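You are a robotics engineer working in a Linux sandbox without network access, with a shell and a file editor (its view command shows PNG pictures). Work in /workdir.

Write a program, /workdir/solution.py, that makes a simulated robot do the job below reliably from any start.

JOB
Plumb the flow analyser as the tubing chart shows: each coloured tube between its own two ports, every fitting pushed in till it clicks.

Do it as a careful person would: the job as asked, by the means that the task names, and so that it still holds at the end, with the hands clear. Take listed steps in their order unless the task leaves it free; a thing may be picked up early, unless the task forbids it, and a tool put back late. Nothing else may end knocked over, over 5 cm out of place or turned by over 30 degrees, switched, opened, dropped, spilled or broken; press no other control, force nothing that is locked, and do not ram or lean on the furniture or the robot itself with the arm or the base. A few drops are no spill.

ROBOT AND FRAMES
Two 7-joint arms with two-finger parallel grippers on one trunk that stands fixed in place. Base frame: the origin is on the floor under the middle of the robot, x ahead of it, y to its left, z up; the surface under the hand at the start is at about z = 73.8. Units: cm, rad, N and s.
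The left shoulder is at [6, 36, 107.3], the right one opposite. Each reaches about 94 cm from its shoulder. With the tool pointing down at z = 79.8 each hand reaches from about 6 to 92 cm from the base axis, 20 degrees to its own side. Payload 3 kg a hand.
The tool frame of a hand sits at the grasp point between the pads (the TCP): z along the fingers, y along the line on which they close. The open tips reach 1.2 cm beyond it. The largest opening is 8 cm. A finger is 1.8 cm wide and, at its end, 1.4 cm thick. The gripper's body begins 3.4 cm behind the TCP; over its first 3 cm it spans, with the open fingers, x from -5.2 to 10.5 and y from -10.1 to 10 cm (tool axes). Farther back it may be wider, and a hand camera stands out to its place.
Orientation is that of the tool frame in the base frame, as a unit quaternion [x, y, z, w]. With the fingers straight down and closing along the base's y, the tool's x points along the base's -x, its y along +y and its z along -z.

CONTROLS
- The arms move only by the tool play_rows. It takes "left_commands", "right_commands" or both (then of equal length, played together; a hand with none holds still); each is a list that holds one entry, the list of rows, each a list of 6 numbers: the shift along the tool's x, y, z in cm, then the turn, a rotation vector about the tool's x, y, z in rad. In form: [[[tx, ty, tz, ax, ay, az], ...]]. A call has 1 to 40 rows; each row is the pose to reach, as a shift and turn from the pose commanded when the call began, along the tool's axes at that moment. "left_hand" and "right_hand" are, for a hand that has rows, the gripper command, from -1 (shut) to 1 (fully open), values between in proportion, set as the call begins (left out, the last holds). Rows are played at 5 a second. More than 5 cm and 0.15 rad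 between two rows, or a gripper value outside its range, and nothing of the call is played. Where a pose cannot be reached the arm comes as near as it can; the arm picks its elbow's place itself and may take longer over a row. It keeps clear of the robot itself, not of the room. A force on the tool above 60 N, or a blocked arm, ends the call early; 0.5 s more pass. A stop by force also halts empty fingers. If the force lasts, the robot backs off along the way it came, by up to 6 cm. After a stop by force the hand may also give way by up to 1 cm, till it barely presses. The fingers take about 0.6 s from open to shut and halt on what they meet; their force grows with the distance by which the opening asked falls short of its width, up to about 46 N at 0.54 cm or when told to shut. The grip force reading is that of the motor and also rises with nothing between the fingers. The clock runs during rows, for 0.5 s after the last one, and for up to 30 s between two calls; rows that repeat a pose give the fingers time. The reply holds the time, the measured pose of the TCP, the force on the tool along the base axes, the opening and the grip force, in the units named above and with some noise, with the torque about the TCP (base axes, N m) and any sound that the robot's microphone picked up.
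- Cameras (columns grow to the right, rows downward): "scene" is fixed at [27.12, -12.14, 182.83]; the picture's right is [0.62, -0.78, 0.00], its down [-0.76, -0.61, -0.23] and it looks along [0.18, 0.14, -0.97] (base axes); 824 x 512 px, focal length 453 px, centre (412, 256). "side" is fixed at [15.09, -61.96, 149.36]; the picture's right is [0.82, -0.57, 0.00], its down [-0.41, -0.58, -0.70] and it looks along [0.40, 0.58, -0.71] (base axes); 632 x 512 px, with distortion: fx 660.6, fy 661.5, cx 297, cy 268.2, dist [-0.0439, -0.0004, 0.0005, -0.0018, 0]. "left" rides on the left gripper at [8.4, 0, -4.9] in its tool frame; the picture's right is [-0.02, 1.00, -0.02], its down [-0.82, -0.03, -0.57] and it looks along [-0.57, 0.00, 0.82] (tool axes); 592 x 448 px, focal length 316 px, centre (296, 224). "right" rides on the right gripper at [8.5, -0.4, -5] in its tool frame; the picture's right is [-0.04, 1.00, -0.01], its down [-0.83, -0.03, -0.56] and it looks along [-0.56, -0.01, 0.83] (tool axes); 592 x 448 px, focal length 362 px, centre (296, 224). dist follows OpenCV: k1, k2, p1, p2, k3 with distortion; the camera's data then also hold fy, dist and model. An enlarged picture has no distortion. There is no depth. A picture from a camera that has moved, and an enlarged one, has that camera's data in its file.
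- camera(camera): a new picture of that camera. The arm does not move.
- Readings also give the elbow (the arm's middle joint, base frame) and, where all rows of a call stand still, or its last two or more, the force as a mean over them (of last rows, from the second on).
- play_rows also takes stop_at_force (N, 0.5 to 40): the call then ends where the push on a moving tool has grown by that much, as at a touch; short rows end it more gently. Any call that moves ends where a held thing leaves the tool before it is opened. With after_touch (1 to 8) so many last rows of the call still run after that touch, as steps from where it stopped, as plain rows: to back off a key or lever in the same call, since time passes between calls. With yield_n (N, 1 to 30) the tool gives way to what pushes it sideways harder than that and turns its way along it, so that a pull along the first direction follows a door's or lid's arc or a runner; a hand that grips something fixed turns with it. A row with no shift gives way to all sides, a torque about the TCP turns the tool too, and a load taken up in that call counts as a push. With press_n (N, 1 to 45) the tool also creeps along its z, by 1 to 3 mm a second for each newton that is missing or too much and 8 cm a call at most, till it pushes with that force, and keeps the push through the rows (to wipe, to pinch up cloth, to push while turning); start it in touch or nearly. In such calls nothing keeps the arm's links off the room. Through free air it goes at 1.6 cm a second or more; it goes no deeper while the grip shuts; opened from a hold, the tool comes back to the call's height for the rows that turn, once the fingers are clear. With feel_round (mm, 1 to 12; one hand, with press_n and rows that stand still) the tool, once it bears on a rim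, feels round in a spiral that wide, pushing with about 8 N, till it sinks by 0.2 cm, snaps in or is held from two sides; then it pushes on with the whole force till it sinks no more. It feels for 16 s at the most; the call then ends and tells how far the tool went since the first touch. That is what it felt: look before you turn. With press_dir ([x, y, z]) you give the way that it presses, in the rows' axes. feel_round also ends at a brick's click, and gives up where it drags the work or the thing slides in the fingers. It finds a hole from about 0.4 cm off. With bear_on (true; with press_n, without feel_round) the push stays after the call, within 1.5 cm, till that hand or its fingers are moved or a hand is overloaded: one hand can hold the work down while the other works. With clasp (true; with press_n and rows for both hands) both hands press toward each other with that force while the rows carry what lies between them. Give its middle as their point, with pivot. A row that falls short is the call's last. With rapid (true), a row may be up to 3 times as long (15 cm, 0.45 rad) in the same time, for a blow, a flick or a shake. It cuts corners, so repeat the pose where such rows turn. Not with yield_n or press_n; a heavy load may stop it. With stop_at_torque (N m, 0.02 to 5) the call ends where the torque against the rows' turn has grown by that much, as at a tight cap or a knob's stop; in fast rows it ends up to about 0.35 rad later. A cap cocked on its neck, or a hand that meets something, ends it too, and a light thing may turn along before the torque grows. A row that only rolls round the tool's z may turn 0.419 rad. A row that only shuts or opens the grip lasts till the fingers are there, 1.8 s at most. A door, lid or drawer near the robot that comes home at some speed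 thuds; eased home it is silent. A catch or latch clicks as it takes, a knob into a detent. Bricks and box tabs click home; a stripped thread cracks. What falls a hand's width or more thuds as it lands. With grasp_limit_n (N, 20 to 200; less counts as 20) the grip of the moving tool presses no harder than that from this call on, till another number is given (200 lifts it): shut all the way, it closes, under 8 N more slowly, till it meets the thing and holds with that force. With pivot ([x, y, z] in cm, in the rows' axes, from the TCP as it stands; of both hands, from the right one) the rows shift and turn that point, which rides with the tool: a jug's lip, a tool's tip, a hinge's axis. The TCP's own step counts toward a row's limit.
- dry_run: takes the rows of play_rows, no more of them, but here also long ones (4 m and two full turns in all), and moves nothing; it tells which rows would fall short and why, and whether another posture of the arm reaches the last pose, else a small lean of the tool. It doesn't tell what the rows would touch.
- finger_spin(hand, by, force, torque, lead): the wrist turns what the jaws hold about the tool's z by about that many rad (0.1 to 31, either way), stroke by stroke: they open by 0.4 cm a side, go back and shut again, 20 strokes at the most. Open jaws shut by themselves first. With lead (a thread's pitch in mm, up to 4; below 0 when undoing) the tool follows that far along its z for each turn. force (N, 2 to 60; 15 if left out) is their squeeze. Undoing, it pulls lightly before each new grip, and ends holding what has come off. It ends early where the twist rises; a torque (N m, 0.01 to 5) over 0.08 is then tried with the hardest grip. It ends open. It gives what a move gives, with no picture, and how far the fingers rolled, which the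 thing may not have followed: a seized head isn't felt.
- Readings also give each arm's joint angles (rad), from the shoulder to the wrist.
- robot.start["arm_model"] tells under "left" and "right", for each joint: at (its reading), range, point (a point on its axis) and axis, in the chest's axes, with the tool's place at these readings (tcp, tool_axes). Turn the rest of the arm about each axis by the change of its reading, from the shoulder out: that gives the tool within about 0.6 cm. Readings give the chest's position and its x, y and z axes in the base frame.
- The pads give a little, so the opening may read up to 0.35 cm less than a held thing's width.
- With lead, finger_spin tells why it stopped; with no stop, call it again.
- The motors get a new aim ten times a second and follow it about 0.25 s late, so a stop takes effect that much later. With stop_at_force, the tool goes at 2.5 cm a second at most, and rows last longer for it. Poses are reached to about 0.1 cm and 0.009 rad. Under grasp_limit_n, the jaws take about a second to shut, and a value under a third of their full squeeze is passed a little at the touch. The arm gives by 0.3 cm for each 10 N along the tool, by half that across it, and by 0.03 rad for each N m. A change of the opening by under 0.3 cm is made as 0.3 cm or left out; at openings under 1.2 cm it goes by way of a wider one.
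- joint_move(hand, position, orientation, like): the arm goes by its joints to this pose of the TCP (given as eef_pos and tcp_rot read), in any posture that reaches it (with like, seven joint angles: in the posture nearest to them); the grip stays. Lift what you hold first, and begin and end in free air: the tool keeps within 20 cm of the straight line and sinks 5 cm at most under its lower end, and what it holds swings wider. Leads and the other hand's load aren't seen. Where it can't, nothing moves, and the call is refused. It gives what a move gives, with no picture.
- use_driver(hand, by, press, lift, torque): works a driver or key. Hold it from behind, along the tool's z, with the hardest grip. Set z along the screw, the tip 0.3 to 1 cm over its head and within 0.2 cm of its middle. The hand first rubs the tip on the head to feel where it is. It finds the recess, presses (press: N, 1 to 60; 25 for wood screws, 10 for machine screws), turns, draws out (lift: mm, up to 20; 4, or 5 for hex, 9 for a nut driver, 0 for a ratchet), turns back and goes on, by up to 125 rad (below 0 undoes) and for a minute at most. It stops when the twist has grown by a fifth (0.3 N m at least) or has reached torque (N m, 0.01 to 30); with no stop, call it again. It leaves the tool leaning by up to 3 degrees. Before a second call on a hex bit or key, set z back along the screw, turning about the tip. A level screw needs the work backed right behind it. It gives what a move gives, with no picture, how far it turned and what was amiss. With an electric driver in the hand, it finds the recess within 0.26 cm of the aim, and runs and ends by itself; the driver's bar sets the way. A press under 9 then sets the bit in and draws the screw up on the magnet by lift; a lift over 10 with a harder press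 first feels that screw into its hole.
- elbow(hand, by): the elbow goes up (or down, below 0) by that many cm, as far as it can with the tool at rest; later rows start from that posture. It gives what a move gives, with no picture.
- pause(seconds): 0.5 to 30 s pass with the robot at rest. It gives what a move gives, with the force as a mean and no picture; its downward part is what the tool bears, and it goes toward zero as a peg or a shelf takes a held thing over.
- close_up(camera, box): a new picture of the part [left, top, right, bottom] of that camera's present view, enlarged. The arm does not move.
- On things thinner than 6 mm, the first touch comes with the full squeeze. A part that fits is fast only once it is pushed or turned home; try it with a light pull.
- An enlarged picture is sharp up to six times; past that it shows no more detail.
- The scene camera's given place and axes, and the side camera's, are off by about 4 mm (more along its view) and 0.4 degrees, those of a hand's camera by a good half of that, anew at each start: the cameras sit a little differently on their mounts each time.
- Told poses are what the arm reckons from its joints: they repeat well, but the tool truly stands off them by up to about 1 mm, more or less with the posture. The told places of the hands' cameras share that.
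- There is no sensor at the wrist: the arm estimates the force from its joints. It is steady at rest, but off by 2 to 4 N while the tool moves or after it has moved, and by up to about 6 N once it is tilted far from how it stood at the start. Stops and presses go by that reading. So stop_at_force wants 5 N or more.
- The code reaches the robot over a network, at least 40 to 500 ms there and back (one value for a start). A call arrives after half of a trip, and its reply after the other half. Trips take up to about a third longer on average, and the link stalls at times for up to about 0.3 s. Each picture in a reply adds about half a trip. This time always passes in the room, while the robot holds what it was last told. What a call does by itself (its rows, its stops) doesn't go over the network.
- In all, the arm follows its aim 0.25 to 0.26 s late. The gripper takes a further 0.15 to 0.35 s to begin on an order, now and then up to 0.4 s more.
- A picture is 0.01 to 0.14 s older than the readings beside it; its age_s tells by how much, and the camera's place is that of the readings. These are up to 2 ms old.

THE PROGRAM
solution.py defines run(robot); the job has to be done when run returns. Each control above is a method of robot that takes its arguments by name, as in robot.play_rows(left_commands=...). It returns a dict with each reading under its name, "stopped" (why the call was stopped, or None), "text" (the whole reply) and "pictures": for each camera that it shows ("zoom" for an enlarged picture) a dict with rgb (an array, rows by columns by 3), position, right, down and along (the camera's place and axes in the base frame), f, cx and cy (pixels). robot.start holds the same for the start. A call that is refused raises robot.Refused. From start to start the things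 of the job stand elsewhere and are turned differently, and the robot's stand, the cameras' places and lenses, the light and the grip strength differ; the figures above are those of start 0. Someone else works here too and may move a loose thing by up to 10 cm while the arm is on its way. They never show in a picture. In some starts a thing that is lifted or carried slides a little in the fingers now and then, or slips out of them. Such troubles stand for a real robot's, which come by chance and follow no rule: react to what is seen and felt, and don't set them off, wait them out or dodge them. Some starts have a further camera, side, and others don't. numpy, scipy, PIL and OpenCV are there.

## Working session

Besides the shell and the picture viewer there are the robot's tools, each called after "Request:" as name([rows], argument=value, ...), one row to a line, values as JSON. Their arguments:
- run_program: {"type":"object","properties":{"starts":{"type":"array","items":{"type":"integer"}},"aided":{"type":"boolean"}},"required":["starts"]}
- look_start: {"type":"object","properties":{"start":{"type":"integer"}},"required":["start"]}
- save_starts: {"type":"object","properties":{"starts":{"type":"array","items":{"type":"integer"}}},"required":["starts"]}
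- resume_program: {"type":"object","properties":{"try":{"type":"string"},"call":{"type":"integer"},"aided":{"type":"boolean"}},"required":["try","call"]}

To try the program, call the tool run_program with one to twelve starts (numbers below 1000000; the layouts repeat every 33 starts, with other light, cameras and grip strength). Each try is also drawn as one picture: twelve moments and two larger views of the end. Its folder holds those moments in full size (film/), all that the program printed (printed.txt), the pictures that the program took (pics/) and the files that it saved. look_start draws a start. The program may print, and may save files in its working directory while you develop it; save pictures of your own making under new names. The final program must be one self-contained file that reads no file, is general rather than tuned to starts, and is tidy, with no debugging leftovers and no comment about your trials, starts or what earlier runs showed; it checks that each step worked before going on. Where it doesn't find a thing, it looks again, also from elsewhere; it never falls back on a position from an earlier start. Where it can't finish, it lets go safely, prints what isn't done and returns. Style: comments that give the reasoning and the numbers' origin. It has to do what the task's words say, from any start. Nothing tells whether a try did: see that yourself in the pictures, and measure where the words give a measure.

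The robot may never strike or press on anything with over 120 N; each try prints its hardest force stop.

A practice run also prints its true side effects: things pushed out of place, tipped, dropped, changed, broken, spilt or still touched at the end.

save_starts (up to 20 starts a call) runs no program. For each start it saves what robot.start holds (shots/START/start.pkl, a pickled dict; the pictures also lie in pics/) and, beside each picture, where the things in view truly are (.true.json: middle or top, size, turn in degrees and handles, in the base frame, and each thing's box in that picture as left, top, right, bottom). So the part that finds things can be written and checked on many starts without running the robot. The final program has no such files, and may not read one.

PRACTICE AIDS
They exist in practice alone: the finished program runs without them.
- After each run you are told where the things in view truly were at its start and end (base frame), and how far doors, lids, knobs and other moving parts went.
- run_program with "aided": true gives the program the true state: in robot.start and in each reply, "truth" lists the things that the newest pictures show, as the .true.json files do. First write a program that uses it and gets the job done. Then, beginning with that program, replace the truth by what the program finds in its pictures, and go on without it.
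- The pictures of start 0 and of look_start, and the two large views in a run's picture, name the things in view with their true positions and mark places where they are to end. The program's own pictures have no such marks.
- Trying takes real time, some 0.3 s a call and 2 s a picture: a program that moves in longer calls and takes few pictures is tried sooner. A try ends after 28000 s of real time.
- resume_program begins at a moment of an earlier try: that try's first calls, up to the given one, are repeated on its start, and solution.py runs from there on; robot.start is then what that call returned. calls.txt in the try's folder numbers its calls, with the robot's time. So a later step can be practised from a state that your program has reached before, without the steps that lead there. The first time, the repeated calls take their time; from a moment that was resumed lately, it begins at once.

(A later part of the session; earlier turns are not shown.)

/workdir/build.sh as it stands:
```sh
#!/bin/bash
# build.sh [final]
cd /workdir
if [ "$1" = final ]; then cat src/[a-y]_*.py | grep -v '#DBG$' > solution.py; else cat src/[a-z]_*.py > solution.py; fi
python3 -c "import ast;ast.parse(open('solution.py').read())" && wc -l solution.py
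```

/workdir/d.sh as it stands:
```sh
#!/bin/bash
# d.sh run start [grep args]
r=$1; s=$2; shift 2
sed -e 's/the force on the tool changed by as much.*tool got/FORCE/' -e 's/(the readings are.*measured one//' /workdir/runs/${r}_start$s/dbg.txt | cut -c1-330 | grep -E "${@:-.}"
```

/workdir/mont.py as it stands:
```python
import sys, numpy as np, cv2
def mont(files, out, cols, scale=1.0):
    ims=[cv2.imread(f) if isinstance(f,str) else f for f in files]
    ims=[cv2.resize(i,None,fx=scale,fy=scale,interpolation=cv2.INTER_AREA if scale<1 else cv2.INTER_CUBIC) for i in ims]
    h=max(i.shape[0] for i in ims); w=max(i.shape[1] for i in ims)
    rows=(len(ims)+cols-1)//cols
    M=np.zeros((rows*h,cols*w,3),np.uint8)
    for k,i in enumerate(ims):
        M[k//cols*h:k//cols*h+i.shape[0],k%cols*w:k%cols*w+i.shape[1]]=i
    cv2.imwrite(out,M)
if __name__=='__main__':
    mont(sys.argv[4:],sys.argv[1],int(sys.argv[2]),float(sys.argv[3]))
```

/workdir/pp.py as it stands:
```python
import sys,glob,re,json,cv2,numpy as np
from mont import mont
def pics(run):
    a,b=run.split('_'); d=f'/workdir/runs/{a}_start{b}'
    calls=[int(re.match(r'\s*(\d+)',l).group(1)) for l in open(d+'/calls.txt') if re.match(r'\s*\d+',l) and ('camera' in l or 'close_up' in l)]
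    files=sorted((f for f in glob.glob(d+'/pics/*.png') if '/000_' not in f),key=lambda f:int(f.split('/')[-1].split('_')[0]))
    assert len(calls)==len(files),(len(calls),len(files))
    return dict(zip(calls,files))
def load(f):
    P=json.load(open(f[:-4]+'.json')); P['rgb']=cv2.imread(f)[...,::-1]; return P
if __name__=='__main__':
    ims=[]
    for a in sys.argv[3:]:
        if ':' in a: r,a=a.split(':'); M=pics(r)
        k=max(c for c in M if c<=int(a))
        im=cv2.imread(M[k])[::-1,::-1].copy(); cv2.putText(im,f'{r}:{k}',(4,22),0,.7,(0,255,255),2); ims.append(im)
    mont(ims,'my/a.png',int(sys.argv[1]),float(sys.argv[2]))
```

Request:
run_program(starts=[66,67,71,76,78,79,83,84,85,102,105,110], aided=true)

```text
start 66: the program ran to its end; ended at 1143 s after 576 calls; force stops 0; side effects: none; picture: runs/030_start66/film.png
truly, at the start (base frame, cm): red analyser tube middle [44.0, 8.5, 74.1]; red tube fitting middle [52.4, 16.0, 74.5], turned -70.0 degrees; red tube fitting middle [55.2, 8.0, 74.5], turned -70.0 degrees; blue analyser tube middle [50.4, -16.1, 74.1]; blue tube fitting middle [61.5, -14.1, 74.5], turned -102.0 degrees; blue tube fitting middle [59.8, -22.3, 74.5], turned -102.0 degrees; yellow analyser tube middle [51.3, 36.8, 74.1]; yellow tube fitting middle [61.8, 40.9, 74.5], turned -91.0 degrees; yellow tube fitting middle [61.7, 32.5, 74.5], turned -91.0 degrees; green analyser tube middle [39.1, -21.6, 74.1]; green tube fitting middle [49.7, -18.0, 74.6], turned -93.0 degrees; green tube fitting middle [49.3, -26.4, 74.5], turned -93.0 degrees; purple analyser tube middle [46.0, -6.3, 74.1]; purple tube fitting middle [56.5, -2.1, 74.5], turned -90.0 degrees; purple tube fitting middle [56.4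, -10.5, 74.5], turned -90.0 degrees; tubing chart middle [90.6, 4.1, 90.9], turned -84.0 degrees
truly, at the end (base frame, cm): red analyser tube middle [58.0, 18.1, 76.0]; red tube fitting middle [65.4, 30.5, 78.5], turned -86.0 degrees; red tube fitting middle [66.7, 6.2, 78.5], turned -88.0 degrees; blue analyser tube middle [56.4, 17.8, 76.1]; blue tube fitting middle [65.7, 25.5, 78.5], turned -87.0 degrees; blue tube fitting middle [66.5, 10.8, 78.5], turned -87.0 degrees; yellow analyser tube middle [57.3, 10.6, 76.0]; yellow tube fitting middle [66.0, 20.5, 78.5], turned -87.0 degrees; yellow tube fitting middle [67.0, 1.6, 78.5], turned -88.0 degrees; green analyser tube middle [57.5, -9.2, 76.1]; green tube fitting middle [67.2, -3.7, 78.5], turned -87.0 degrees; green tube fitting middle [67.7, -13.7, 78.5], turned -87.0 degrees; purple analyser tube middle [58.4, -25.3, 76.2]; purple tube fitting middle [68.0, -19.1, 78.5], turned -87.0 degrees; purple tube fitting middle [68.6, -30.4, 78.5], turned -87.0 degrees; amber link tube middle [54.0, 80.2, 76.6], turned -87.0 degrees
All ten fittings are home.

start 67: the program ran to its end; ended at 1253 s after 566 calls; force stops 0; side effects: none; picture: runs/030_start67/film.png
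truly, at the start (base frame, cm): red analyser tube middle [59.3, 20.2, 73.7]; red tube fitting middle [70.6, 20.1, 74.1], turned -112.0 degrees; red tube fitting middle [67.4, 12.4, 74.1], turned -112.0 degrees; blue analyser tube middle [59.9, -9.4, 73.8]; blue tube fitting middle [69.7, -3.3, 74.1], turned -74.0 degrees; blue tube fitting middle [70.6, -11.6, 74.1], turned -82.0 degrees; yellow analyser tube middle [50.1, 15.2, 73.7]; yellow tube fitting middle [59.8, 21.0, 74.1], turned -81.0 degrees; yellow tube fitting middle [61.2, 12.7, 74.1], turned -81.0 degrees; green analyser tube middle [52.1, -24.2, 73.6]; green tube fitting middle [62.8, -20.6, 74.1], turned -93.0 degrees; green tube fitting middle [62.3, -29.0, 74.1], turned -93.0 degrees; purple analyser tube middle [62.0, -6.6, 73.7]; purple tube fitting middle [70.5, 0.7, 74.1], turned -74.0 degrees; purple tube fitting middle [73.3, -7.3, 74.1], turned -71.0 degrees
truly, at the end (base frame, cm): red analyser tube middle [67.1, 15.3, 75.5]; red tube fitting middle [74.1, 28.0, 78.0], turned -84.0 degrees; red tube fitting middle [76.2, 3.7, 78.0], turned -86.0 degrees; blue analyser tube middle [65.4, 14.8, 75.7]; blue tube fitting middle [74.5, 22.9, 78.0], turned -85.0 degrees; blue tube fitting middle [75.7, 8.3, 78.1], turned -85.0 degrees; yellow analyser tube middle [66.6, 7.7, 75.6]; yellow tube fitting middle [74.9, 17.9, 78.0], turned -84.0 degrees; yellow tube fitting middle [76.6, -1.0, 78.1], turned -86.0 degrees; green analyser tube middle [67.4, -11.9, 75.8]; green tube fitting middle [77.0, -6.3, 78.1], turned -85.0 degrees; green tube fitting middle [77.9, -16.2, 78.1], turned -85.0 degrees; purple analyser tube middle [68.9, -28.1, 75.7]; purple tube fitting middle [78.4, -21.6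, 78.0], turned -85.0 degrees; purple tube fitting middle [79.3, -32.9, 78.1], turned -85.0 degrees
All ten fittings are home.

start 71: the program ran to its end; ended at 1386 s after 631 calls; force stops 0; side effects: none; picture: runs/030_start71/film.png
truly, at the start (base frame, cm): red analyser tube middle [45.1, 2.0, 73.6]; red tube fitting middle [51.9, 10.9, 74.0], turned -60.0 degrees; red tube fitting middle [56.2, 3.7, 74.0], turned -60.0 degrees; blue analyser tube middle [39.4, -17.2, 73.6]; blue tube fitting middle [50.2, -13.8, 74.1], turned -94.0 degrees; blue tube fitting middle [49.5, -22.3, 74.0], turned -95.0 degrees; yellow analyser tube middle [37.4, 20.3, 73.6]; yellow tube fitting middle [47.8, 24.6, 74.0], turned -89.0 degrees; yellow tube fitting middle [48.0, 16.2, 74.0], turned -89.0 degrees; green analyser tube middle [44.0, -35.1, 73.6]; green tube fitting middle [55.2, -33.7, 74.0], turned -105.0 degrees; green tube fitting middle [53.1, -41.8, 74.0], turned -105.0 degrees; purple analyser tube middle [49.1, -12.1, 73.6]; purple tube fitting middle [57.9, -5.1, 74.0], turned -73.0 degrees; purple tube fitting middle [60.4, -13.1, 74.0], turned -73.0 degrees
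truly, at the end (base frame, cm): red analyser tube middle [57.6, 12.9, 75.5]; red tube fitting middle [64.4, 25.7, 78.0], turned -84.0 degrees; red tube fitting middle [66.8, 1.4, 78.0], turned -86.0 degrees; blue analyser tube middle [56.0, 12.4, 75.4]; blue tube fitting middle [64.9, 20.6, 78.0], turned -84.0 degrees; blue tube fitting middle [66.3, 6.1, 78.0], turned -84.0 degrees; yellow analyser tube middle [57.1, 5.3, 75.5]; yellow tube fitting middle [65.4, 15.5, 78.0], turned -84.0 degrees; yellow tube fitting middle [67.2, -3.3, 78.0], turned -85.0 degrees; green analyser tube middle [58.3, -15.2, 75.6]; green tube fitting middle [67.7, -8.6, 78.0], turned -84.0 degrees; green tube fitting middle [68.7, -18.4, 78.0], turned -85.0 degrees; purple analyser tube middle [59.8, -30.3, 75.7]; purple tube fitting middle [69.2, -23.9, 78.0], turned -84.0 degrees; purple tube fitting middle [70.3, -35.1, 78.0], turned -84.0 degrees; amber link tube middle [51.1, 74.8, 76.0], turned -85.0 degrees
All ten fittings are home.

start 76: the program ran to its end; ended at 1473 s after 721 calls; force stops 0; side effects: none; picture: runs/030_start76/film.png
truly, at the start (base frame, cm): red analyser tube middle [51.4, 11.8, 74.1]; red tube fitting middle [59.3, 19.8, 74.5], turned -65.0 degrees; red tube fitting middle [62.5, 12.1, 74.4], turned -67.0 degrees; blue analyser tube middle [54.6, -23.7, 74.0]; blue tube fitting middle [63.4, -18.1, 74.4], turned -71.0 degrees; blue tube fitting middle [66.1, -26.0, 74.4], turned -71.0 degrees; yellow analyser tube middle [56.2, 22.2, 74.0]; yellow tube fitting middle [64.3, 29.7, 74.4], turned -70.0 degrees; yellow tube fitting middle [67.5, 22.0, 74.4], turned -67.0 degrees; green analyser tube middle [40.7,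 -35.5, 74.0]; green tube fitting middle [48.9, -27.9, 74.4], turned -69.0 degrees; green tube fitting middle [51.9, -35.8, 74.4], turned -69.0 degrees; purple analyser tube middle [51.7, -8.2, 74.0]; purple tube fitting middle [61.0, -2.2, 74.4], turned -79.0 degrees; purple tube fitting middle [62.6, -10.4, 74.4], turned -79.0 degrees
truly, at the end (base frame, cm): red analyser tube middle [65.9, 16.3, 75.6]; red tube fitting middle [75.1, 27.6, 78.1], turned -95.0 degrees; red tube fitting middle [72.9, 3.5, 78.2], turned -97.0 degrees; blue analyser tube middle [64.6, 17.4, 75.9]; blue tube fitting middle [74.7, 22.8, 78.2], turned -95.0 degrees; blue tube fitting middle [73.3, 7.9, 78.2], turned -96.0 degrees; yellow analyser tube middle [64.2, 9.3, 76.2]; yellow tube fitting middle [72.4, -1.0, 78.2], turned 84.0 degrees; yellow tube fitting middle [74.2, 18.0, 78.2], turned 84.0 degrees; green analyser tube middle [61.6, -10.5, 76.0]; green tube fitting middle [72.0, -6.0, 78.2], turned -95.0 degrees; green tube fitting middle [71.0, -16.4, 78.2], turned -95.0 degrees; purple analyser tube middle [60.1, -26.4, 76.0]; purple tube fitting middle [70.5, -21.6, 78.2], turned -95.0 degrees; purple tube fitting middle [69.4, -32.9, 78.2], turned -95.0 degrees
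All ten fittings are home.

start 78: the program ran to its end; ended at 1173 s after 614 calls; force stops 0; side effects: none; picture: runs/030_start78/film.png
truly, at the start (base frame, cm): red analyser tube middle [54.2, -3.3, 75.0]; red tube fitting middle [63.9, 2.6, 75.5], turned -81.0 degrees; red tube fitting middle [65.2, -5.7, 75.5], turned -81.0 degrees; blue analyser tube middle [47.3, -31.3, 75.3]; blue tube fitting middle [58.0, -29.9, 75.5], turned -100.0 degrees; blue tube fitting middle [56.6, -38.2, 75.5], turned -100.0 degrees; yellow analyser tube middle [49.0, 20.9, 75.0]; yellow tube fitting middle [60.1, 22.8, 75.5], turned -102.0 degrees; yellow tube fitting middle [58.3, 14.6, 75.5], turned -102.0 degrees; green analyser tube middle [38.9, -34.5, 75.0]; green tube fitting middle [49.5, -38.3, 75.5], turned -131.0 degrees; green tube fitting middle [44.0, -44.6, 75.5], turned -131.0 degrees; purple analyser tube middle [52.5, -21.5, 75.0]; purple tube fitting middle [63.2, -17.9, 75.5], turned -93.0 degrees; purple tube fitting middle [62.7, -26.3, 75.5], turned -93.0 degrees
truly, at the end (base frame, cm): red analyser tube middle [60.3, 5.0, 76.9]; red tube fitting middle [69.4, 16.3, 79.5], turned -95.0 degrees; red tube fitting middle [67.1, -8.0, 79.5], turned -96.0 degrees; blue analyser tube middle [58.7, 5.6, 77.2]; blue tube fitting middle [68.9, 11.2, 79.5], turned -95.0 degrees; blue tube fitting middle [67.6, -3.3, 79.5], turned -95.0 degrees; yellow analyser tube middle [58.3, -2.5, 77.1]; yellow tube fitting middle [68.4, 6.0, 79.5], turned -95.0 degrees; yellow tube fitting middle [66.7, -12.8, 79.5], turned -95.0 degrees; green analyser tube middle [55.7, -22.6, 77.1]; green tube fitting middle [66.2, -18.2, 79.5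], turned -95.0 degrees; green tube fitting middle [65.3, -27.9, 79.5], turned -95.0 degrees; purple analyser tube middle [54.4, -38.1, 76.9]; purple tube fitting middle [64.7, -33.4, 79.5], turned -95.0 degrees; purple tube fitting middle [63.7, -44.6, 79.5], turned -95.0 degrees; amber link tube middle [66.0, 67.6, 77.4], turned -100.0 degrees
All ten fittings are home.

start 79: the program ran to its end; ended at 1220 s after 589 calls; force stops 0; side effects: none; picture: runs/030_start79/film.png
truly, at the start (base frame, cm): red analyser tube middle [45.5, 15.3, 73.6]; red tube fitting middle [54.2, 22.6, 74.1], turned -72.0 degrees; red tube fitting middle [56.8, 14.6, 74.1], turned -72.0 degrees; blue analyser tube middle [40.8, -6.0, 73.6]; blue tube fitting middle [48.0, 2.6, 74.1], turned -61.0 degrees; blue tube fitting middle [52.0, -4.7, 74.1], turned -61.0 degrees; yellow analyser tube middle [53.0, 43.3, 73.6]; yellow tube fitting middle [63.9, 46.5, 74.1], turned -96.0 degrees; yellow tube fitting middle [63.1, 38.1, 74.1], turned -96.0 degrees; green analyser tube middle [47.8, -20.4, 73.6]; green tube fitting middle [54.8, -11.5, 74.1], turned -60.0 degrees; green tube fitting middle [59.0, -18.8, 74.1], turned -60.0 degrees; purple analyser tube middle [53.8, 0.8, 73.6]; purple tube fitting middle [64.3, 4.2, 74.1], turned -90.0 degrees; purple tube fitting middle [64.4, -4.2, 74.1], turned -90.0 degrees; tubing chart middle [91.8, 5.3, 89.0], turned -82.0 degrees
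truly, at the end (base frame, cm): red analyser tube middle [59.1, 23.7, 75.6]; red tube fitting middle [65.9, 36.6, 78.1], turned -84.0 degrees; red tube fitting middle [68.2, 12.2, 78.1], turned -84.0 degrees; blue analyser tube middle [57.4, 23.7, 75.6]; blue tube fitting middle [66.4, 31.4, 78.1], turned -84.0 degrees; blue tube fitting middle [67.8, 17.0, 78.1], turned -85.0 degrees; yellow analyser tube middle [58.6, 16.3, 75.6]; yellow tube fitting middle [66.9, 26.3, 78.1], turned -84.0 degrees; yellow tube fitting middle [68.7, 7.5, 78.1], turned -85.0 degrees; green analyser tube middle [59.7, -3.8, 75.8]; green tube fitting middle [69.2, 2.1, 78.2], turned -84.0 degrees; green tube fitting middle [70.1, -7.6, 78.1], turned -84.0 degrees; purple analyser tube middle [61.2, -19.5, 75.4]; purple tube fitting middle [70.6, -13.1, 78.0], turned -89.0 degrees; purple tube fitting middle [71.7, -24.3, 78.1], turned -84.0 degrees
All ten fittings are home.

start 83: the program ran to its end; ended at 1242 s after 621 calls; force stops 0; side effects: none; picture: runs/030_start83/film.png
truly, at the start (base frame, cm): red analyser tube middle [52.4, 11.6, 74.0]; red tube fitting middle [60.2, 18.7, 74.4], turned -76.0 degrees; red tube fitting middle [64.4, 10.9, 74.4], turned -75.0 degrees; blue analyser tube middle [54.0, -1.4, 74.0]; blue tube fitting middle [64.7, 2.3, 74.4], turned -93.0 degrees; blue tube fitting middle [64.3, -6.1, 74.4], turned -93.0 degrees; yellow analyser tube middle [54.0, 52.7, 74.0]; yellow tube fitting middle [65.1, 50.5, 74.4], turned -123.0 degrees; yellow tube fitting middle [60.5, 43.5, 74.4], turned -123.0 degrees; green analyser tube middle [55.4, -23.4, 74.0]; green tube fitting middle [65.7, -18.8, 74.4], turned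 -88.0 degrees; green tube fitting middle [66.0, -27.2, 74.4], turned -88.0 degrees; purple analyser tube middle [50.9, 9.5, 74.1]; purple tube fitting middle [60.9, 14.7, 74.4], turned -84.0 degrees; purple tube fitting middle [61.7, 6.4, 74.4], turned -84.0 degrees
truly, at the end (base frame, cm): red analyser tube middle [61.2, 29.5, 76.5]; red tube fitting middle [68.6, 42.3, 78.5], turned -85.0 degrees; red tube fitting middle [70.3, 18.0, 78.5], turned -87.0 degrees; blue analyser tube middle [59.8, 29.4, 75.8]; blue tube fitting middle [68.9, 37.2, 78.5], turned -85.0 degrees; blue tube fitting middle [70.0, 22.7, 78.5], turned -86.0 degrees; yellow analyser tube middle [60.7, 22.2, 76.3]; yellow tube fitting middle [69.3, 32.1, 78.5], turned -85.0 degrees; yellow tube fitting middle [70.7, 13.3, 78.5], turned -86.0 degrees; green analyser tube middle [61.5, 2.2, 76.1]; green tube fitting middle [71.1, 7.9, 78.5], turned -86.0 degrees; green tube fitting middle [71.8, -1.9, 78.5], turned -86.0 degrees; purple analyser tube middle [62.6, -13.6, 76.1]; purple tube fitting middle [72.2, -7.4, 78.5], turned -86.0 degrees; purple tube fitting middle [73.0, -18.6, 78.5], turned -86.0 degrees
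All ten fittings are home.

start 84: the program ran to its end; ended at 1095 s after 578 calls; force stops 0; side effects: none; picture: runs/030_start84/film.png
truly, at the start (base frame, cm): red analyser tube middle [42.9, 4.3, 74.5]; red tube fitting middle [52.0, 11.0, 75.0], turned -76.0 degrees; red tube fitting middle [54.1, 2.9, 74.9], turned -76.0 degrees; blue analyser tube middle [55.4, -19.5, 74.5]; blue tube fitting middle [64.8, -13.3, 74.9], turned -78.0 degrees; blue tube fitting middle [66.5, -21.5, 74.9], turned -78.0 degrees; yellow analyser tube middle [47.1, 26.3, 74.5]; yellow tube fitting middle [58.0, 29.0, 74.9], turned -98.0 degrees; yellow tube fitting middle [56.8, 20.7, 74.9], turned -98.0 degrees; green analyser tube middle [41.2, -32.2, 74.5]; green tube fitting middle [49.7, -25.0, 74.9], turned -72.0 degrees; green tube fitting middle [52.5, -32.9, 74.9], turned -71.0 degrees; purple analyser tube middle [54.2, 8.8, 74.5]; purple tube fitting middle [65.4, 10.4, 74.9], turned -104.0 degrees; purple tube fitting middle [63.4, 2.2, 74.9], turned -104.0 degrees
truly, at the end (base frame, cm): red analyser tube middle [62.4, 21.3, 76.7]; red tube fitting middle [71.0, 33.3, 78.9], turned -91.0 degrees; red tube fitting middle [70.2, 8.9, 78.9], turned -93.0 degrees; blue analyser tube middle [60.9, 21.4, 76.6]; blue tube fitting middle [70.9, 28.2, 79.0], turned -92.0 degrees; blue tube fitting middle [70.3, 13.6, 79.0], turned -93.0 degrees; yellow analyser tube middle [61.1, 14.0, 76.4]; yellow tube fitting middle [70.7, 23.1, 78.9], turned -91.0 degrees; yellow tube fitting middle [70.0, 4.2, 78.9], turned -92.0 degrees; green analyser tube middle [59.7, -6.0, 76.6]; green tube fitting middle [69.8, -1.2, 79.0], turned -92.0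 degrees; green tube fitting middle [69.5, -11.0, 79.0], turned -92.0 degrees; purple analyser tube middle [59.2, -21.8, 76.5]; purple tube fitting middle [69.3, -16.6, 78.9], turned -91.0 degrees; purple tube fitting middle [68.9, -27.8, 78.9], turned -92.0 degrees
All ten fittings are home.

start 85: the program ran to its end; ended at 1320 s after 624 calls; force stops 0; side effects: none; picture: runs/030_start85/film.png
truly, at the start (base frame, cm): red analyser tube middle [55.1, 13.2, 73.3]; red tube fitting middle [66.0, 15.8, 73.7], turned -99.0 degrees; red tube fitting middle [64.6, 7.5, 73.7], turned -99.0 degrees; blue analyser tube middle [43.9, -15.4, 73.3]; blue tube fitting middle [54.8, -12.7, 73.7], turned -98.0 degrees; blue tube fitting middle [53.6, -21.0, 73.7], turned -98.0 degrees; yellow analyser tube middle [48.6, 25.2, 73.3]; yellow tube fitting middle [59.6, 27.3, 73.7], turned -101.0 degrees; yellow tube fitting middle [58.0, 19.1, 73.7], turned -101.0 degrees; green analyser tube middle [49.5, -25.5, 73.3]; green tube fitting middle [60.5, -22.4, 73.7], turned -98.0 degrees; green tube fitting middle [59.2, -30.8, 73.7], turned -98.0 degrees; purple analyser tube middle [51.7, -1.3, 73.3]; purple tube fitting middle [62.5, 1.7, 73.7], turned -96.0 degrees; purple tube fitting middle [61.6, -6.6, 73.7], turned -96.0 degrees
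truly, at the end (base frame, cm): red analyser tube middle [64.8, 14.6, 75.1]; red tube fitting middle [73.7, 26.0, 77.5], turned -93.0 degrees; red tube fitting middle [71.8, 1.8, 77.5], turned -95.0 degrees; blue analyser tube middle [63.1, 14.3, 75.2]; blue tube fitting middle [73.3, 21.2, 77.5], turned -94.0 degrees; blue tube fitting middle [72.2, 6.3, 77.5], turned -95.0 degrees; yellow analyser tube middle [63.1, 7.5, 75.1]; yellow tube fitting middle [73.0, 16.3, 77.5], turned -94.0 degrees; yellow tube fitting middle [71.5, -2.7, 77.5], turned -95.0 degrees; green analyser tube middle [60.8, -12.5, 75.3]; green tube fitting middle [71.1, -7.8, 77.5], turned -93.0 degrees; green tube fitting middle [70.3, -18.1, 77.5], turned -94.0 degrees; purple analyser tube middle [59.7, -28.5, 75.1]; purple tube fitting middle [69.9, -23.3, 77.5], turned -94.0 degrees; purple tube fitting middle [69.1, -34.7, 77.5], turned -94.0 degrees
All ten fittings are home.

start 102: the program ran to its end; ended at 1265 s after 582 calls; force stops 0; side effects: none; picture: runs/030_start102/film.png
truly, at the start (base frame, cm): red analyser tube middle [51.1, 29.6, 73.8]; red tube fitting middle [62.0, 27.0, 74.2], turned -124.0 degrees; red tube fitting middle [57.3, 20.2, 74.1], turned -125.0 degrees; blue analyser tube middle [45.1, -9.4, 73.7]; blue tube fitting middle [51.4, 0.0, 74.1], turned -56.0 degrees; blue tube fitting middle [56.1, -7.0, 74.1], turned -56.0 degrees; yellow analyser tube middle [54.2, 36.0, 73.8]; yellow tube fitting middle [63.0, 42.8, 74.1], turned -75.0 degrees; yellow tube fitting middle [65.5, 34.7, 74.1], turned -75.0 degrees; green analyser tube middle [52.9, -25.1, 73.7]; green tube fitting middle [60.7, -16.9, 74.1], turned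 -66.0 degrees; green tube fitting middle [64.2, -24.6, 74.1], turned -66.0 degrees; purple analyser tube middle [54.1, 11.2, 73.7]; purple tube fitting middle [65.4, 11.5, 74.1], turned -111.0 degrees; purple tube fitting middle [62.5, 3.6, 74.1], turned -111.0 degrees
truly, at the end (base frame, cm): red analyser tube middle [61.7, 29.2, 75.4]; red tube fitting middle [69.0, 41.6, 78.1], turned -86.0 degrees; red tube fitting middle [70.2, 17.2, 78.1], turned -88.0 degrees; blue analyser tube middle [60.0, 28.7, 75.6]; blue tube fitting middle [69.3, 36.5, 78.1], turned -87.0 degrees; blue tube fitting middle [70.0, 21.9, 78.2], turned -87.0 degrees; yellow analyser tube middle [60.9, 20.7, 75.7]; yellow tube fitting middle [69.5, 31.4, 78.1], turned -87.0 degrees; yellow tube fitting middle [70.4, 12.5, 78.2], turned -87.0 degrees; green analyser tube middle [60.9, 1.4, 75.7]; green tube fitting middle [70.7, 7.2, 78.1], turned -87.0 degrees; green tube fitting middle [71.1, -2.7, 78.1], turned -87.0 degrees; purple analyser tube middle [61.7, -14.2, 75.7]; purple tube fitting middle [71.4, -8.2, 78.1], turned -87.0 degrees; purple tube fitting middle [71.9, -19.5, 78.2], turned -87.0 degrees
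All ten fittings are home.

start 105: the program ran to its end; ended at 1338 s after 619 calls; force stops 0; side effects: none; picture: runs/030_start105/film.png
truly, at the start (base frame, cm): red analyser tube middle [60.5, 26.6, 73.9]; red tube fitting middle [70.5, 31.8, 74.3], turned -85.0 degrees; red tube fitting middle [71.3, 23.5, 74.3], turned -85.0 degrees; blue analyser tube middle [54.6, -8.1, 73.9]; blue tube fitting middle [63.3, -1.0, 74.3], turned -73.0 degrees; blue tube fitting middle [65.8, -9.1, 74.3], turned -73.0 degrees; yellow analyser tube middle [47.9, 27.9, 73.8]; yellow tube fitting middle [57.9, 33.0, 74.3], turned -85.0 degrees; yellow tube fitting middle [58.6, 24.7, 74.3], turned -84.0 degrees; green analyser tube middle [59.8, -17.8, 73.9]; green tube fitting middle [70.9, -19.3, 74.3], turned -120.0 degrees; green tube fitting middle [66.8, -26.6, 74.3], turned -120.0 degrees; purple analyser tube middle [55.9, 10.9, 73.9]; purple tube fitting middle [67.0, 12.1, 74.3], turned -106.0 degrees; purple tube fitting middle [64.7, 4.0, 74.3], turned -106.0 degrees
truly, at the end (base frame, cm): red analyser tube middle [68.5, 27.0, 75.7]; red tube fitting middle [76.0, 39.5, 78.1], turned -86.0 degrees; red tube fitting middle [77.1, 15.2, 78.1], turned -88.0 degrees; blue analyser tube middle [66.9, 26.8, 75.7]; blue tube fitting middle [76.2, 34.6, 78.1], turned -87.0 degrees; blue tube fitting middle [76.9, 19.7, 78.1], turned -87.0 degrees; yellow analyser tube middle [67.8, 19.8, 75.5]; yellow tube fitting middle [76.4, 29.7, 78.1], turned -87.0 degrees; yellow tube fitting middle [77.4, 10.6, 78.1], turned -87.0 degrees; green analyser tube middle [68.0, 0.3, 75.8]; green tube fitting middle [77.6, 5.5, 78.1], turned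 -87.0 degrees; green tube fitting middle [78.1, -4.7, 78.1], turned -87.0 degrees; purple analyser tube middle [68.7, -16.1, 75.7]; purple tube fitting middle [78.3, -10.0, 78.1], turned -87.0 degrees; purple tube fitting middle [78.9, -21.3, 78.1], turned -87.0 degrees
All ten fittings are home.

start 110: the program ran to its end; ended at 1164 s after 603 calls; force stops 0; side effects: none; picture: runs/030_start110/film.png
truly, at the start (base frame, cm): red analyser tube middle [56.2, 3.9, 73.8]; red tube fitting middle [66.8, 7.5, 74.1], turned -93.0 degrees; red tube fitting middle [66.3, -0.9, 74.1], turned -93.0 degrees; blue analyser tube middle [48.9, -19.7, 73.7]; blue tube fitting middle [55.3, -10.6, 74.1], turned -57.0 degrees; blue tube fitting middle [59.8, -17.6, 74.1], turned -57.0 degrees; yellow analyser tube middle [50.2, 34.7, 73.7]; yellow tube fitting middle [61.2, 36.2, 74.1], turned -104.0 degrees; yellow tube fitting middle [59.2, 28.1, 74.1], turned -104.0 degrees; green analyser tube middle [54.8, -30.1, 73.7]; green tube fitting middle [65.9, -30.3, 74.1], turned -113.0 degrees; green tube fitting middle [62.7, -38.0, 74.1], turned -113.0 degrees; purple analyser tube middle [54.5, -0.9, 73.7]; purple tube fitting middle [65.0, 2.8, 74.1], turned -92.0 degrees; purple tube fitting middle [64.7, -5.6, 74.1], turned -93.0 degrees
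truly, at the end (base frame, cm): red analyser tube middle [66.2, 18.2, 75.5]; red tube fitting middle [74.5, 30.2, 77.9], turned -90.0 degrees; red tube fitting middle [74.0, 5.9, 77.9], turned -92.0 degrees; blue analyser tube middle [64.6, 18.1, 75.5]; blue tube fitting middle [74.4, 25.4, 77.9], turned -91.0 degrees; blue tube fitting middle [74.1, 10.3, 77.9], turned -91.0 degrees; yellow analyser tube middle [64.9, 11.4, 75.9]; yellow tube fitting middle [74.3, 20.6, 77.9], turned -91.0 degrees; yellow tube fitting middle [74.0, 1.5, 77.9], turned -91.0 degrees; green analyser tube middle [63.9, -8.4, 75.5]; green tube fitting middle [73.9, -3.5, 77.9], turned -91.0 degrees; green tube fitting middle [73.7, -14.0, 77.9], turned -91.0 degrees; purple analyser tube middle [63.7, -24.8, 75.4]; purple tube fitting middle [73.6, -19.2, 77.9], turned -91.0 degrees; purple tube fitting middle [73.4, -30.6, 77.9], turned -91.0 degrees
All ten fittings are home.
```

```bash
cd /workdir && for s in 66 67 71 76 78 79 83 84 85 102 105 110; do echo "-- $s"; ./d.sh 030 $s 'TROUBLE|not seen|MISSED|ENTERED|MOVE' | grep -v -E 'heard: thud|test drop' | cut -c1-210; done; ./d.sh 030 79 '==|push|inspect|CHAOS|port [0-9]|held|panel' | cut -c1-240
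```

```text
-- 66
-- 67
-- 71
-- 76
#257 MOVE left stopped in row 1 (left hand): FORCE [] [70.37 30.20 78.54] [70.22 30.22 76.93] [-0.70 0.80 5.80] 2.58
#257 TROUBLE yellow the fingers came down on something
#272 not seen from (7,0,26)
#306 MOVE left stopped in row 1 (left hand): FORCE [] [70.35 30.20 78.58] [70.22 30.22 76.91] [0.20 3.00 4.20] 2.62
#306 TROUBLE yellow the fingers came down on something
#332 not seen from (7,0,26)
#362 MOVE left stopped in row 8 (left hand): FORCE [] [61.43 27.63 74.96] [61.38 27.58 74.65] [0.30 1.20 2.20] 2.60
-- 78
-- 79
-- 83
-- 84
#242 TROUBLE yellow the fitting isnt seen to sit well in the fingers
-- 85
#421 MOVE right stopped in row 8 (right hand): FORCE [] [47.86 -16.83 74.26] [47.74 -16.80 73.94] [-0.50 0.20 1.90] 2.64
#426 MOVE right stopped in row 8 (right hand): FORCE [] [46.17 -19.28 74.61] [46.17 -19.31 74.36] [0.10 0.10 2.80] 0.31
-- 102
-- 105
-- 110
#32 panel [70.03 6.25 73.49] 5.42 (red,blue,yellow,blue,red,yellow,green,green,purple,purple)
#39 == red 0 left t 59.70
#59 held m0.91 s1.056 p1 r0 vs guess [-0.09 0.04 0.11] y0.7 err [0.08 0.01 0.09] y-0 truep-1
#59 port 0 [-0.23 -0.07] -0.13
#73 push True -0.84:4 -0.79:8 -0.70:11 -0.59:15 -0.58:17 -0.52:22 -0.43:27 -0.42:33 | [0.10 0.00 0.13] [27.02 0.05 6.20] 1.51
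#79 == red 4 left t 148.20
#93 CHAOS drop at [50.11 20.82 80.46]
#98 == red 4 left t 190.40
#115 held m0.90 s1.059 p-0 r60 vs guess [0.05 0.00 -0.01] y-0.4 err [0.15 0.10 -0.01] y-0 truep0
#115 port 4 [0.04 0.02] 0.88
#129 push True -0.70:5 -0.64:9 -0.59:13 -0.49:13 -0.44:19 -0.36:24 -0.31:28 | [-0.06 0.03 -0.01] [19.21 2.93 -0.70] 1.53
#139 == blue 3 left t 267.60
#156 CHAOS drop at [57.09 5.11 117.49]
#166 == purple 8 right t 341.20
#185 CHAOS drop at [63.11 -20.42 93.61]
#194 == yellow 2 left t 415.80
#215 held m0.93 s1.043 p8 r25 vs guess [-0.14 0.08 -0.05] y-0.2 err [-0.02 0.00 0.03] y-3 truep7
#215 port 2 [0.02 0.03] 0.88
#228 push True -0.94:5 -0.87:9 -0.76:12 -0.75:16 -0.62:19 -0.61:26 -0.50:26 | [0.21 0.03 0.13] [22.65 1.65 4.80] 1.33
#234 == yellow 5 left t 507.40
#249 held m0.93 s1.047 p-0 r1 vs guess [-0.06 0.09 0.10] y-0.3 err [-0.06 0.07 0.03] y1 truep-1
#249 port 5 [0.04 0.03] 0.87
#262 push True -0.86:7 -0.79:9 -0.77:14 -0.62:17 -0.57:21 -0.54:23 -0.50:27 | [0.09 0.06 0.03] [21.41 1.93 1.40] 1.51
#272 == purple 9 right t 576.40
#287 CHAOS drop at [59.10 -29.08 114.47]
#296 == blue 1 left t 636.50
#318 held m0.84 s1.055 p-2 r59 vs guess [0.06 -0.02 0.11] y-0.3 err [0.04 0.03 0.09] y0 truep-3
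#318 port 1 [-0.25 -0.07] -0.29
#331 push True -0.85:5 -0.78:7 -0.73:12 -0.62:13 -0.59:17 -0.55:21 -0.47:24 | [0.10 -0.00 0.12] [19.13 1.62 5.40] 1.51
#337 == blue 3 left t 729.70
#352 CHAOS drop at [58.44 17.99 84.62]
#357 == blue 3 left t 773.30
#374 held m0.89 s1.057 p5 r24 vs guess [0.37 0.05 0.01] y-0.6 err [0.13 0.00 0.05] y-2 truep4
#374 port 3 [0.04 0.02] 0.79
#388 push True -0.70:7 -0.66:10 -0.53:13 -0.47:18 -0.39:23 -0.39:27 -0.16:24 | [-0.03 -0.02 0.04] [25.27 0.49 2.90] 1.36
#400 == green 7 right t 849.60
#420 held m0.94 s1.044 p0 r25 vs guess [-0.17 -0.07 0.03] y-0.5 err [-0.13 -0.05 0.14] y-0 truep-1
#420 port 7 [-0.03 0.01] 0.80
#433 push True -0.99:4 -0.85:9 -0.80:13 -0.72:16 -0.71:20 -0.59:22 -0.37:21 | [0.18 0.01 0.12] [29.34 -0.13 6.70] 1.36
#439 == green 6 right t 935.60
#454 held m0.96 s1.049 p1 r60 vs guess [0.00 -0.04 -0.00] y0.5 err [0.00 -0.05 0.11] y-0 truep-1
#454 port 6 [-0.00 0.02] 0.82
#468 push True -0.89:4 -0.78:8 -0.73:12 -0.64:16 -0.58:20 -0.52:24 -0.52:29 -0.30:24 | [0.08 -0.00 0.13] [27.13 0.97 5.20] 1.50
#479 == purple 9 right t 1013.10
#500 held m0.93 s1.043 p-1 r3 vs guess [-0.06 -0.06 0.01] y0.1 err [-0.02 -0.00 0.13] y0 truep-2
#500 port 9 [0.01 0.05] 0.81
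#514 push True -0.85:5 -0.78:10 -0.71:12 -0.60:15 -0.56:21 -0.51:26 -0.43:31 -0.43:35 | [-0.00 0.03 0.06] [26.92 -1.06 0.60] 1.48
#520 == purple 8 right t 1106.50
#537 held m0.91 s1.047 p0 r0 vs guess [-0.06 0.00 -0.05] y1.0 err [-0.02 -0.07 0.09] y-0 truep0
#537 port 8 [0.01 0.04] 0.81
#553 push True -0.91:6 -0.80:8 -0.69:12 -0.65:17 -0.60:22 -0.56:25 -0.54:30 -0.45:33 -0.44:38 -0.18:38 | [0.06 0.09 0.13] [37.43 2.55 8.30] 1.31
#560 inspect 0 0.85 0.01 1.05
#563 inspect 1 0.85 0.03 1.05
#566 inspect 2 0.87 0.02 1.03
#569 inspect 3 0.88 -0.01 1.04
#572 inspect 4 0.85 0.04 1.05
#575 inspect 5 0.85 0.03 1.05
#578 inspect 6 0.85 0.00 1.04
#582 inspect 7 0.82 -0.03 0.99
#585 inspect 8 0.83 0.03 1.02
#588 inspect 9 0.85 0.01 1.04
```

```bash
cd /workdir && python3 pp.py 3 0.8 030_79:585 59 318 030_76:250 255 030_84:242; ./d.sh 030 76 | sed -n '/^#23[0-9]/,/^#38[0-9]/p' | grep -v cross | cut -c1-200 | head -60; ./d.sh 030 84 | grep -B4 'sit well'; cat runs/0{25,30}_*/dbg.txt | grep ' port ' | awk '{print ($NF<0.6)?"low "$3:"ok"}' | sort | uniq -c
```

```text
#230 grasp 1.40 short -0.06 cost 0.00 lean 24.00 askew 0.00 [1.00 1.30 3.90] 39.00 [0.40 0.69 -0.28 2.06 -0.71 0.30 1.81]
#234 MOVE left None [heard: thud] [68.62 29.07 89.56] [68.65 29.04 89.55] [1.20 1.70 0.40] 3.02
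#235 CHAOS drop at [68.65 29.04 89.55]
#235 TROUBLE yellow test drop
#247 scan [(y,5,33,23),(p,12,-1,18),(g,22,-27,26),(g,18,-35,27),(b,9,-16,25),(b,5,-24,23),(p,10,-9,17),(y,5,30,50)]
#247 order [y,b,p,g] 22.36
#247 options [19.48 47.41 19.72 40.30]
#247 == yellow 2 left t 510.30
#255 two m0.83 s1.013 p11 r59 err [0.05 0.06 0.01] y-180 truep12
#257 MOVE left stopped in row 1 (left hand): FORCE [] [70.37 30.20 78.54] [70.22 30.22 76.93] [-0.70 0.80 5.80] 2.58
#257 TROUBLE yellow the fingers came down on something
#268 scan [(y,5,33,23),(p,12,-1,17),(g,22,-27,26),(g,18,-35,26),(b,9,-16,26),(b,5,-24,24),(p,10,-9,17),(y,5,30,50)]
#268 order [y,b,p,g] 24.71
#268 options [23.48 51.41 19.72 40.30]
#268 == yellow 5 left t 556.00
#272 not seen from (7,0,26)
#275 blocked 10.00 0
#297 scan [(y,5,33,23),(p,12,-1,17),(g,22,-27,26),(g,18,-35,28),(b,9,-16,26),(b,5,-24,25),(p,10,-9,17),(y,5,30,49)]
#297 order [y,b,p,g] 25.12
#297 options [23.48 51.41 23.72 44.31]
#297 == yellow 2 left t 616.80
#304 two m0.83 s1.009 p11 r59 err [0.05 0.06 -0.02] y180 truep12
#306 MOVE left stopped in row 1 (left hand): FORCE [] [70.35 30.20 78.58] [70.22 30.22 76.91] [0.20 3.00 4.20] 2.62
#306 TROUBLE yellow the fingers came down on something
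#329 scan [(y,5,33,22),(p,12,-1,17),(g,22,-27,27),(g,18,-35,27),(b,9,-16,23),(b,5,-24,25),(p,10,-9,16),(y,5,30,50)]
#329 order [y,b,p,g] 27.54
#329 options [27.48 55.41 23.72 44.30]
#329 == yellow 5 left t 685.60
#332 not seen from (7,0,26)
#335 blocked 10.00 1
#335 shift 15.00 [15.63 20.37 1.25] -5.17 0.00 by [7.00 0.00 0.00] 3.19
#341 tube 0.32 [0.10 -0.11 0.27]
#354 scan [(y,11,30,16),(y,9,24,20),(p,12,-1,17),(g,22,-27,26),(g,18,-35,27),(b,9,-16,23),(b,5,-24,24),(p,10,-9,17)]
#354 order [y,b,p,g] 22.90
#354 options [10.48 48.23 16.72 19.78]
#354 == yellow 2 left t 740.00
#358 blocked 0.00 2
#358 shift 1.00 [14.87 29.04 1.25] 7.26 0.00 by [3.00 0.00 0.00] 1.26
#362 MOVE left stopped in row 8 (left hand): FORCE [] [61.43 27.63 74.96] [61.38 27.58 74.65] [0.30 1.20 2.20] 2.60
#363 tube 0.28 [0.05 0.07 0.15]
#376 scan [(y,14,30,15),(y,9,25,23),(p,12,-1,18),(g,22,-27,26),(g,18,-35,26),(b,9,-16,25),(b,5,-24,25),(p,10,-9,17)]
#376 order [y,b,p,g] 14.00
#376 options [6.48 44.23 16.72 19.78]
#376 == yellow 2 left t 791.80
#384 two m0.85 s1.007 p9 r59 err [0.05 0.03 0.00] y179 truep10
#225 == yellow 5 left t 441.40
#232 two m0.85 s1.041 p1 r58 err [-0.04 -0.02 -0.08] y0 truep0
#238 grasp 1.54 short -0.04 cost 4.49 lean 20.66 askew -16.00 [-1.10 -1.70 -0.70] 20.80 [-0.55 1.00 0.85 2.09 -1.20 0.37 -0.14]
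#242 held m0.54 s1.041 p3 r53 vs guess [-0.01 -0.06 0.07] y0.6 err [-0.05 -0.24 -0.01] y-11 truep-1
#242 TROUBLE yellow the fitting isnt seen to sit well in the fingers
      1 low 0
      2 low 1
      1 low 2
      1 low 4
      1 low 5
      1 low 7
      2 low 9
    245 ok
```

View /workdir/my/a.png

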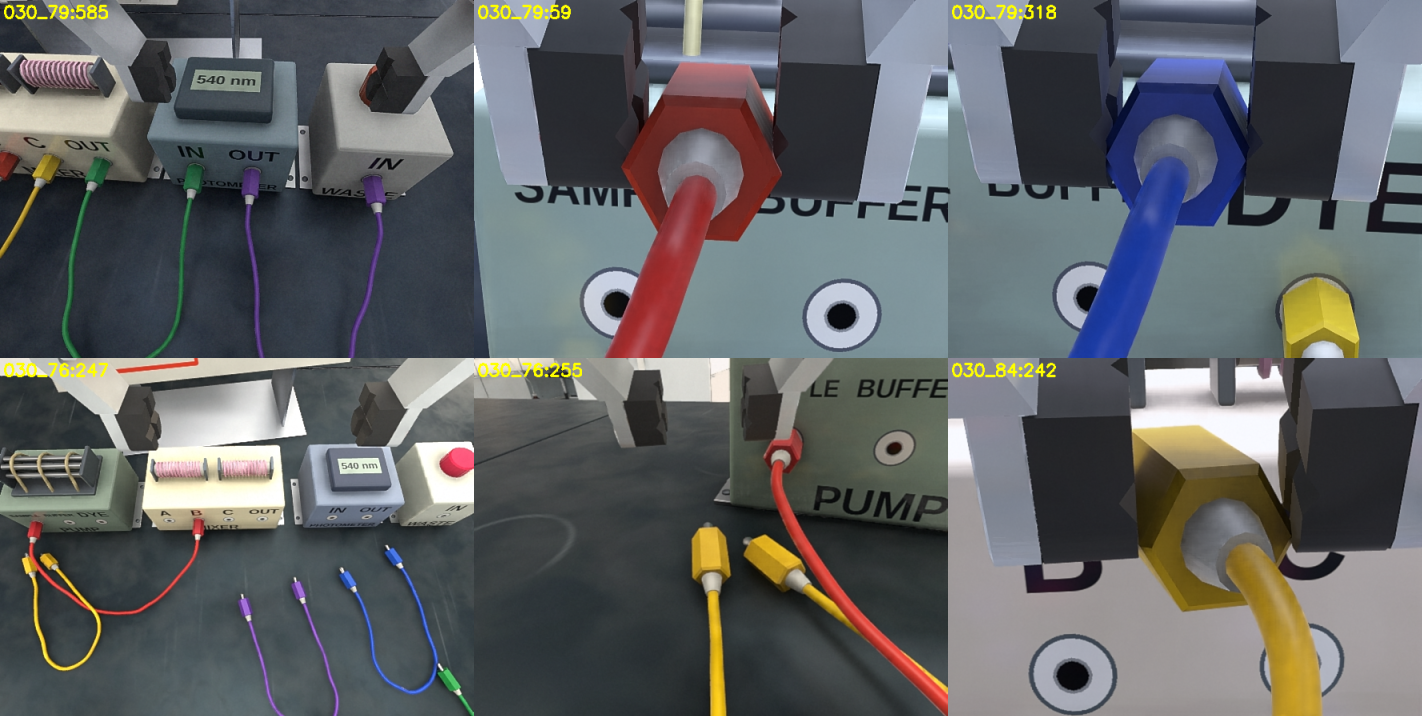

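```bash
cd /workdir && ./build.sh final && grep -c -i -E 'dbg|chaos|truth|open\(' solution.py; cp solution.py my/final_031.py; md5sum solution.py
```

```text
1356 solution.py
0
ad221aab451e70eef660f64d395de136  solution.py
```

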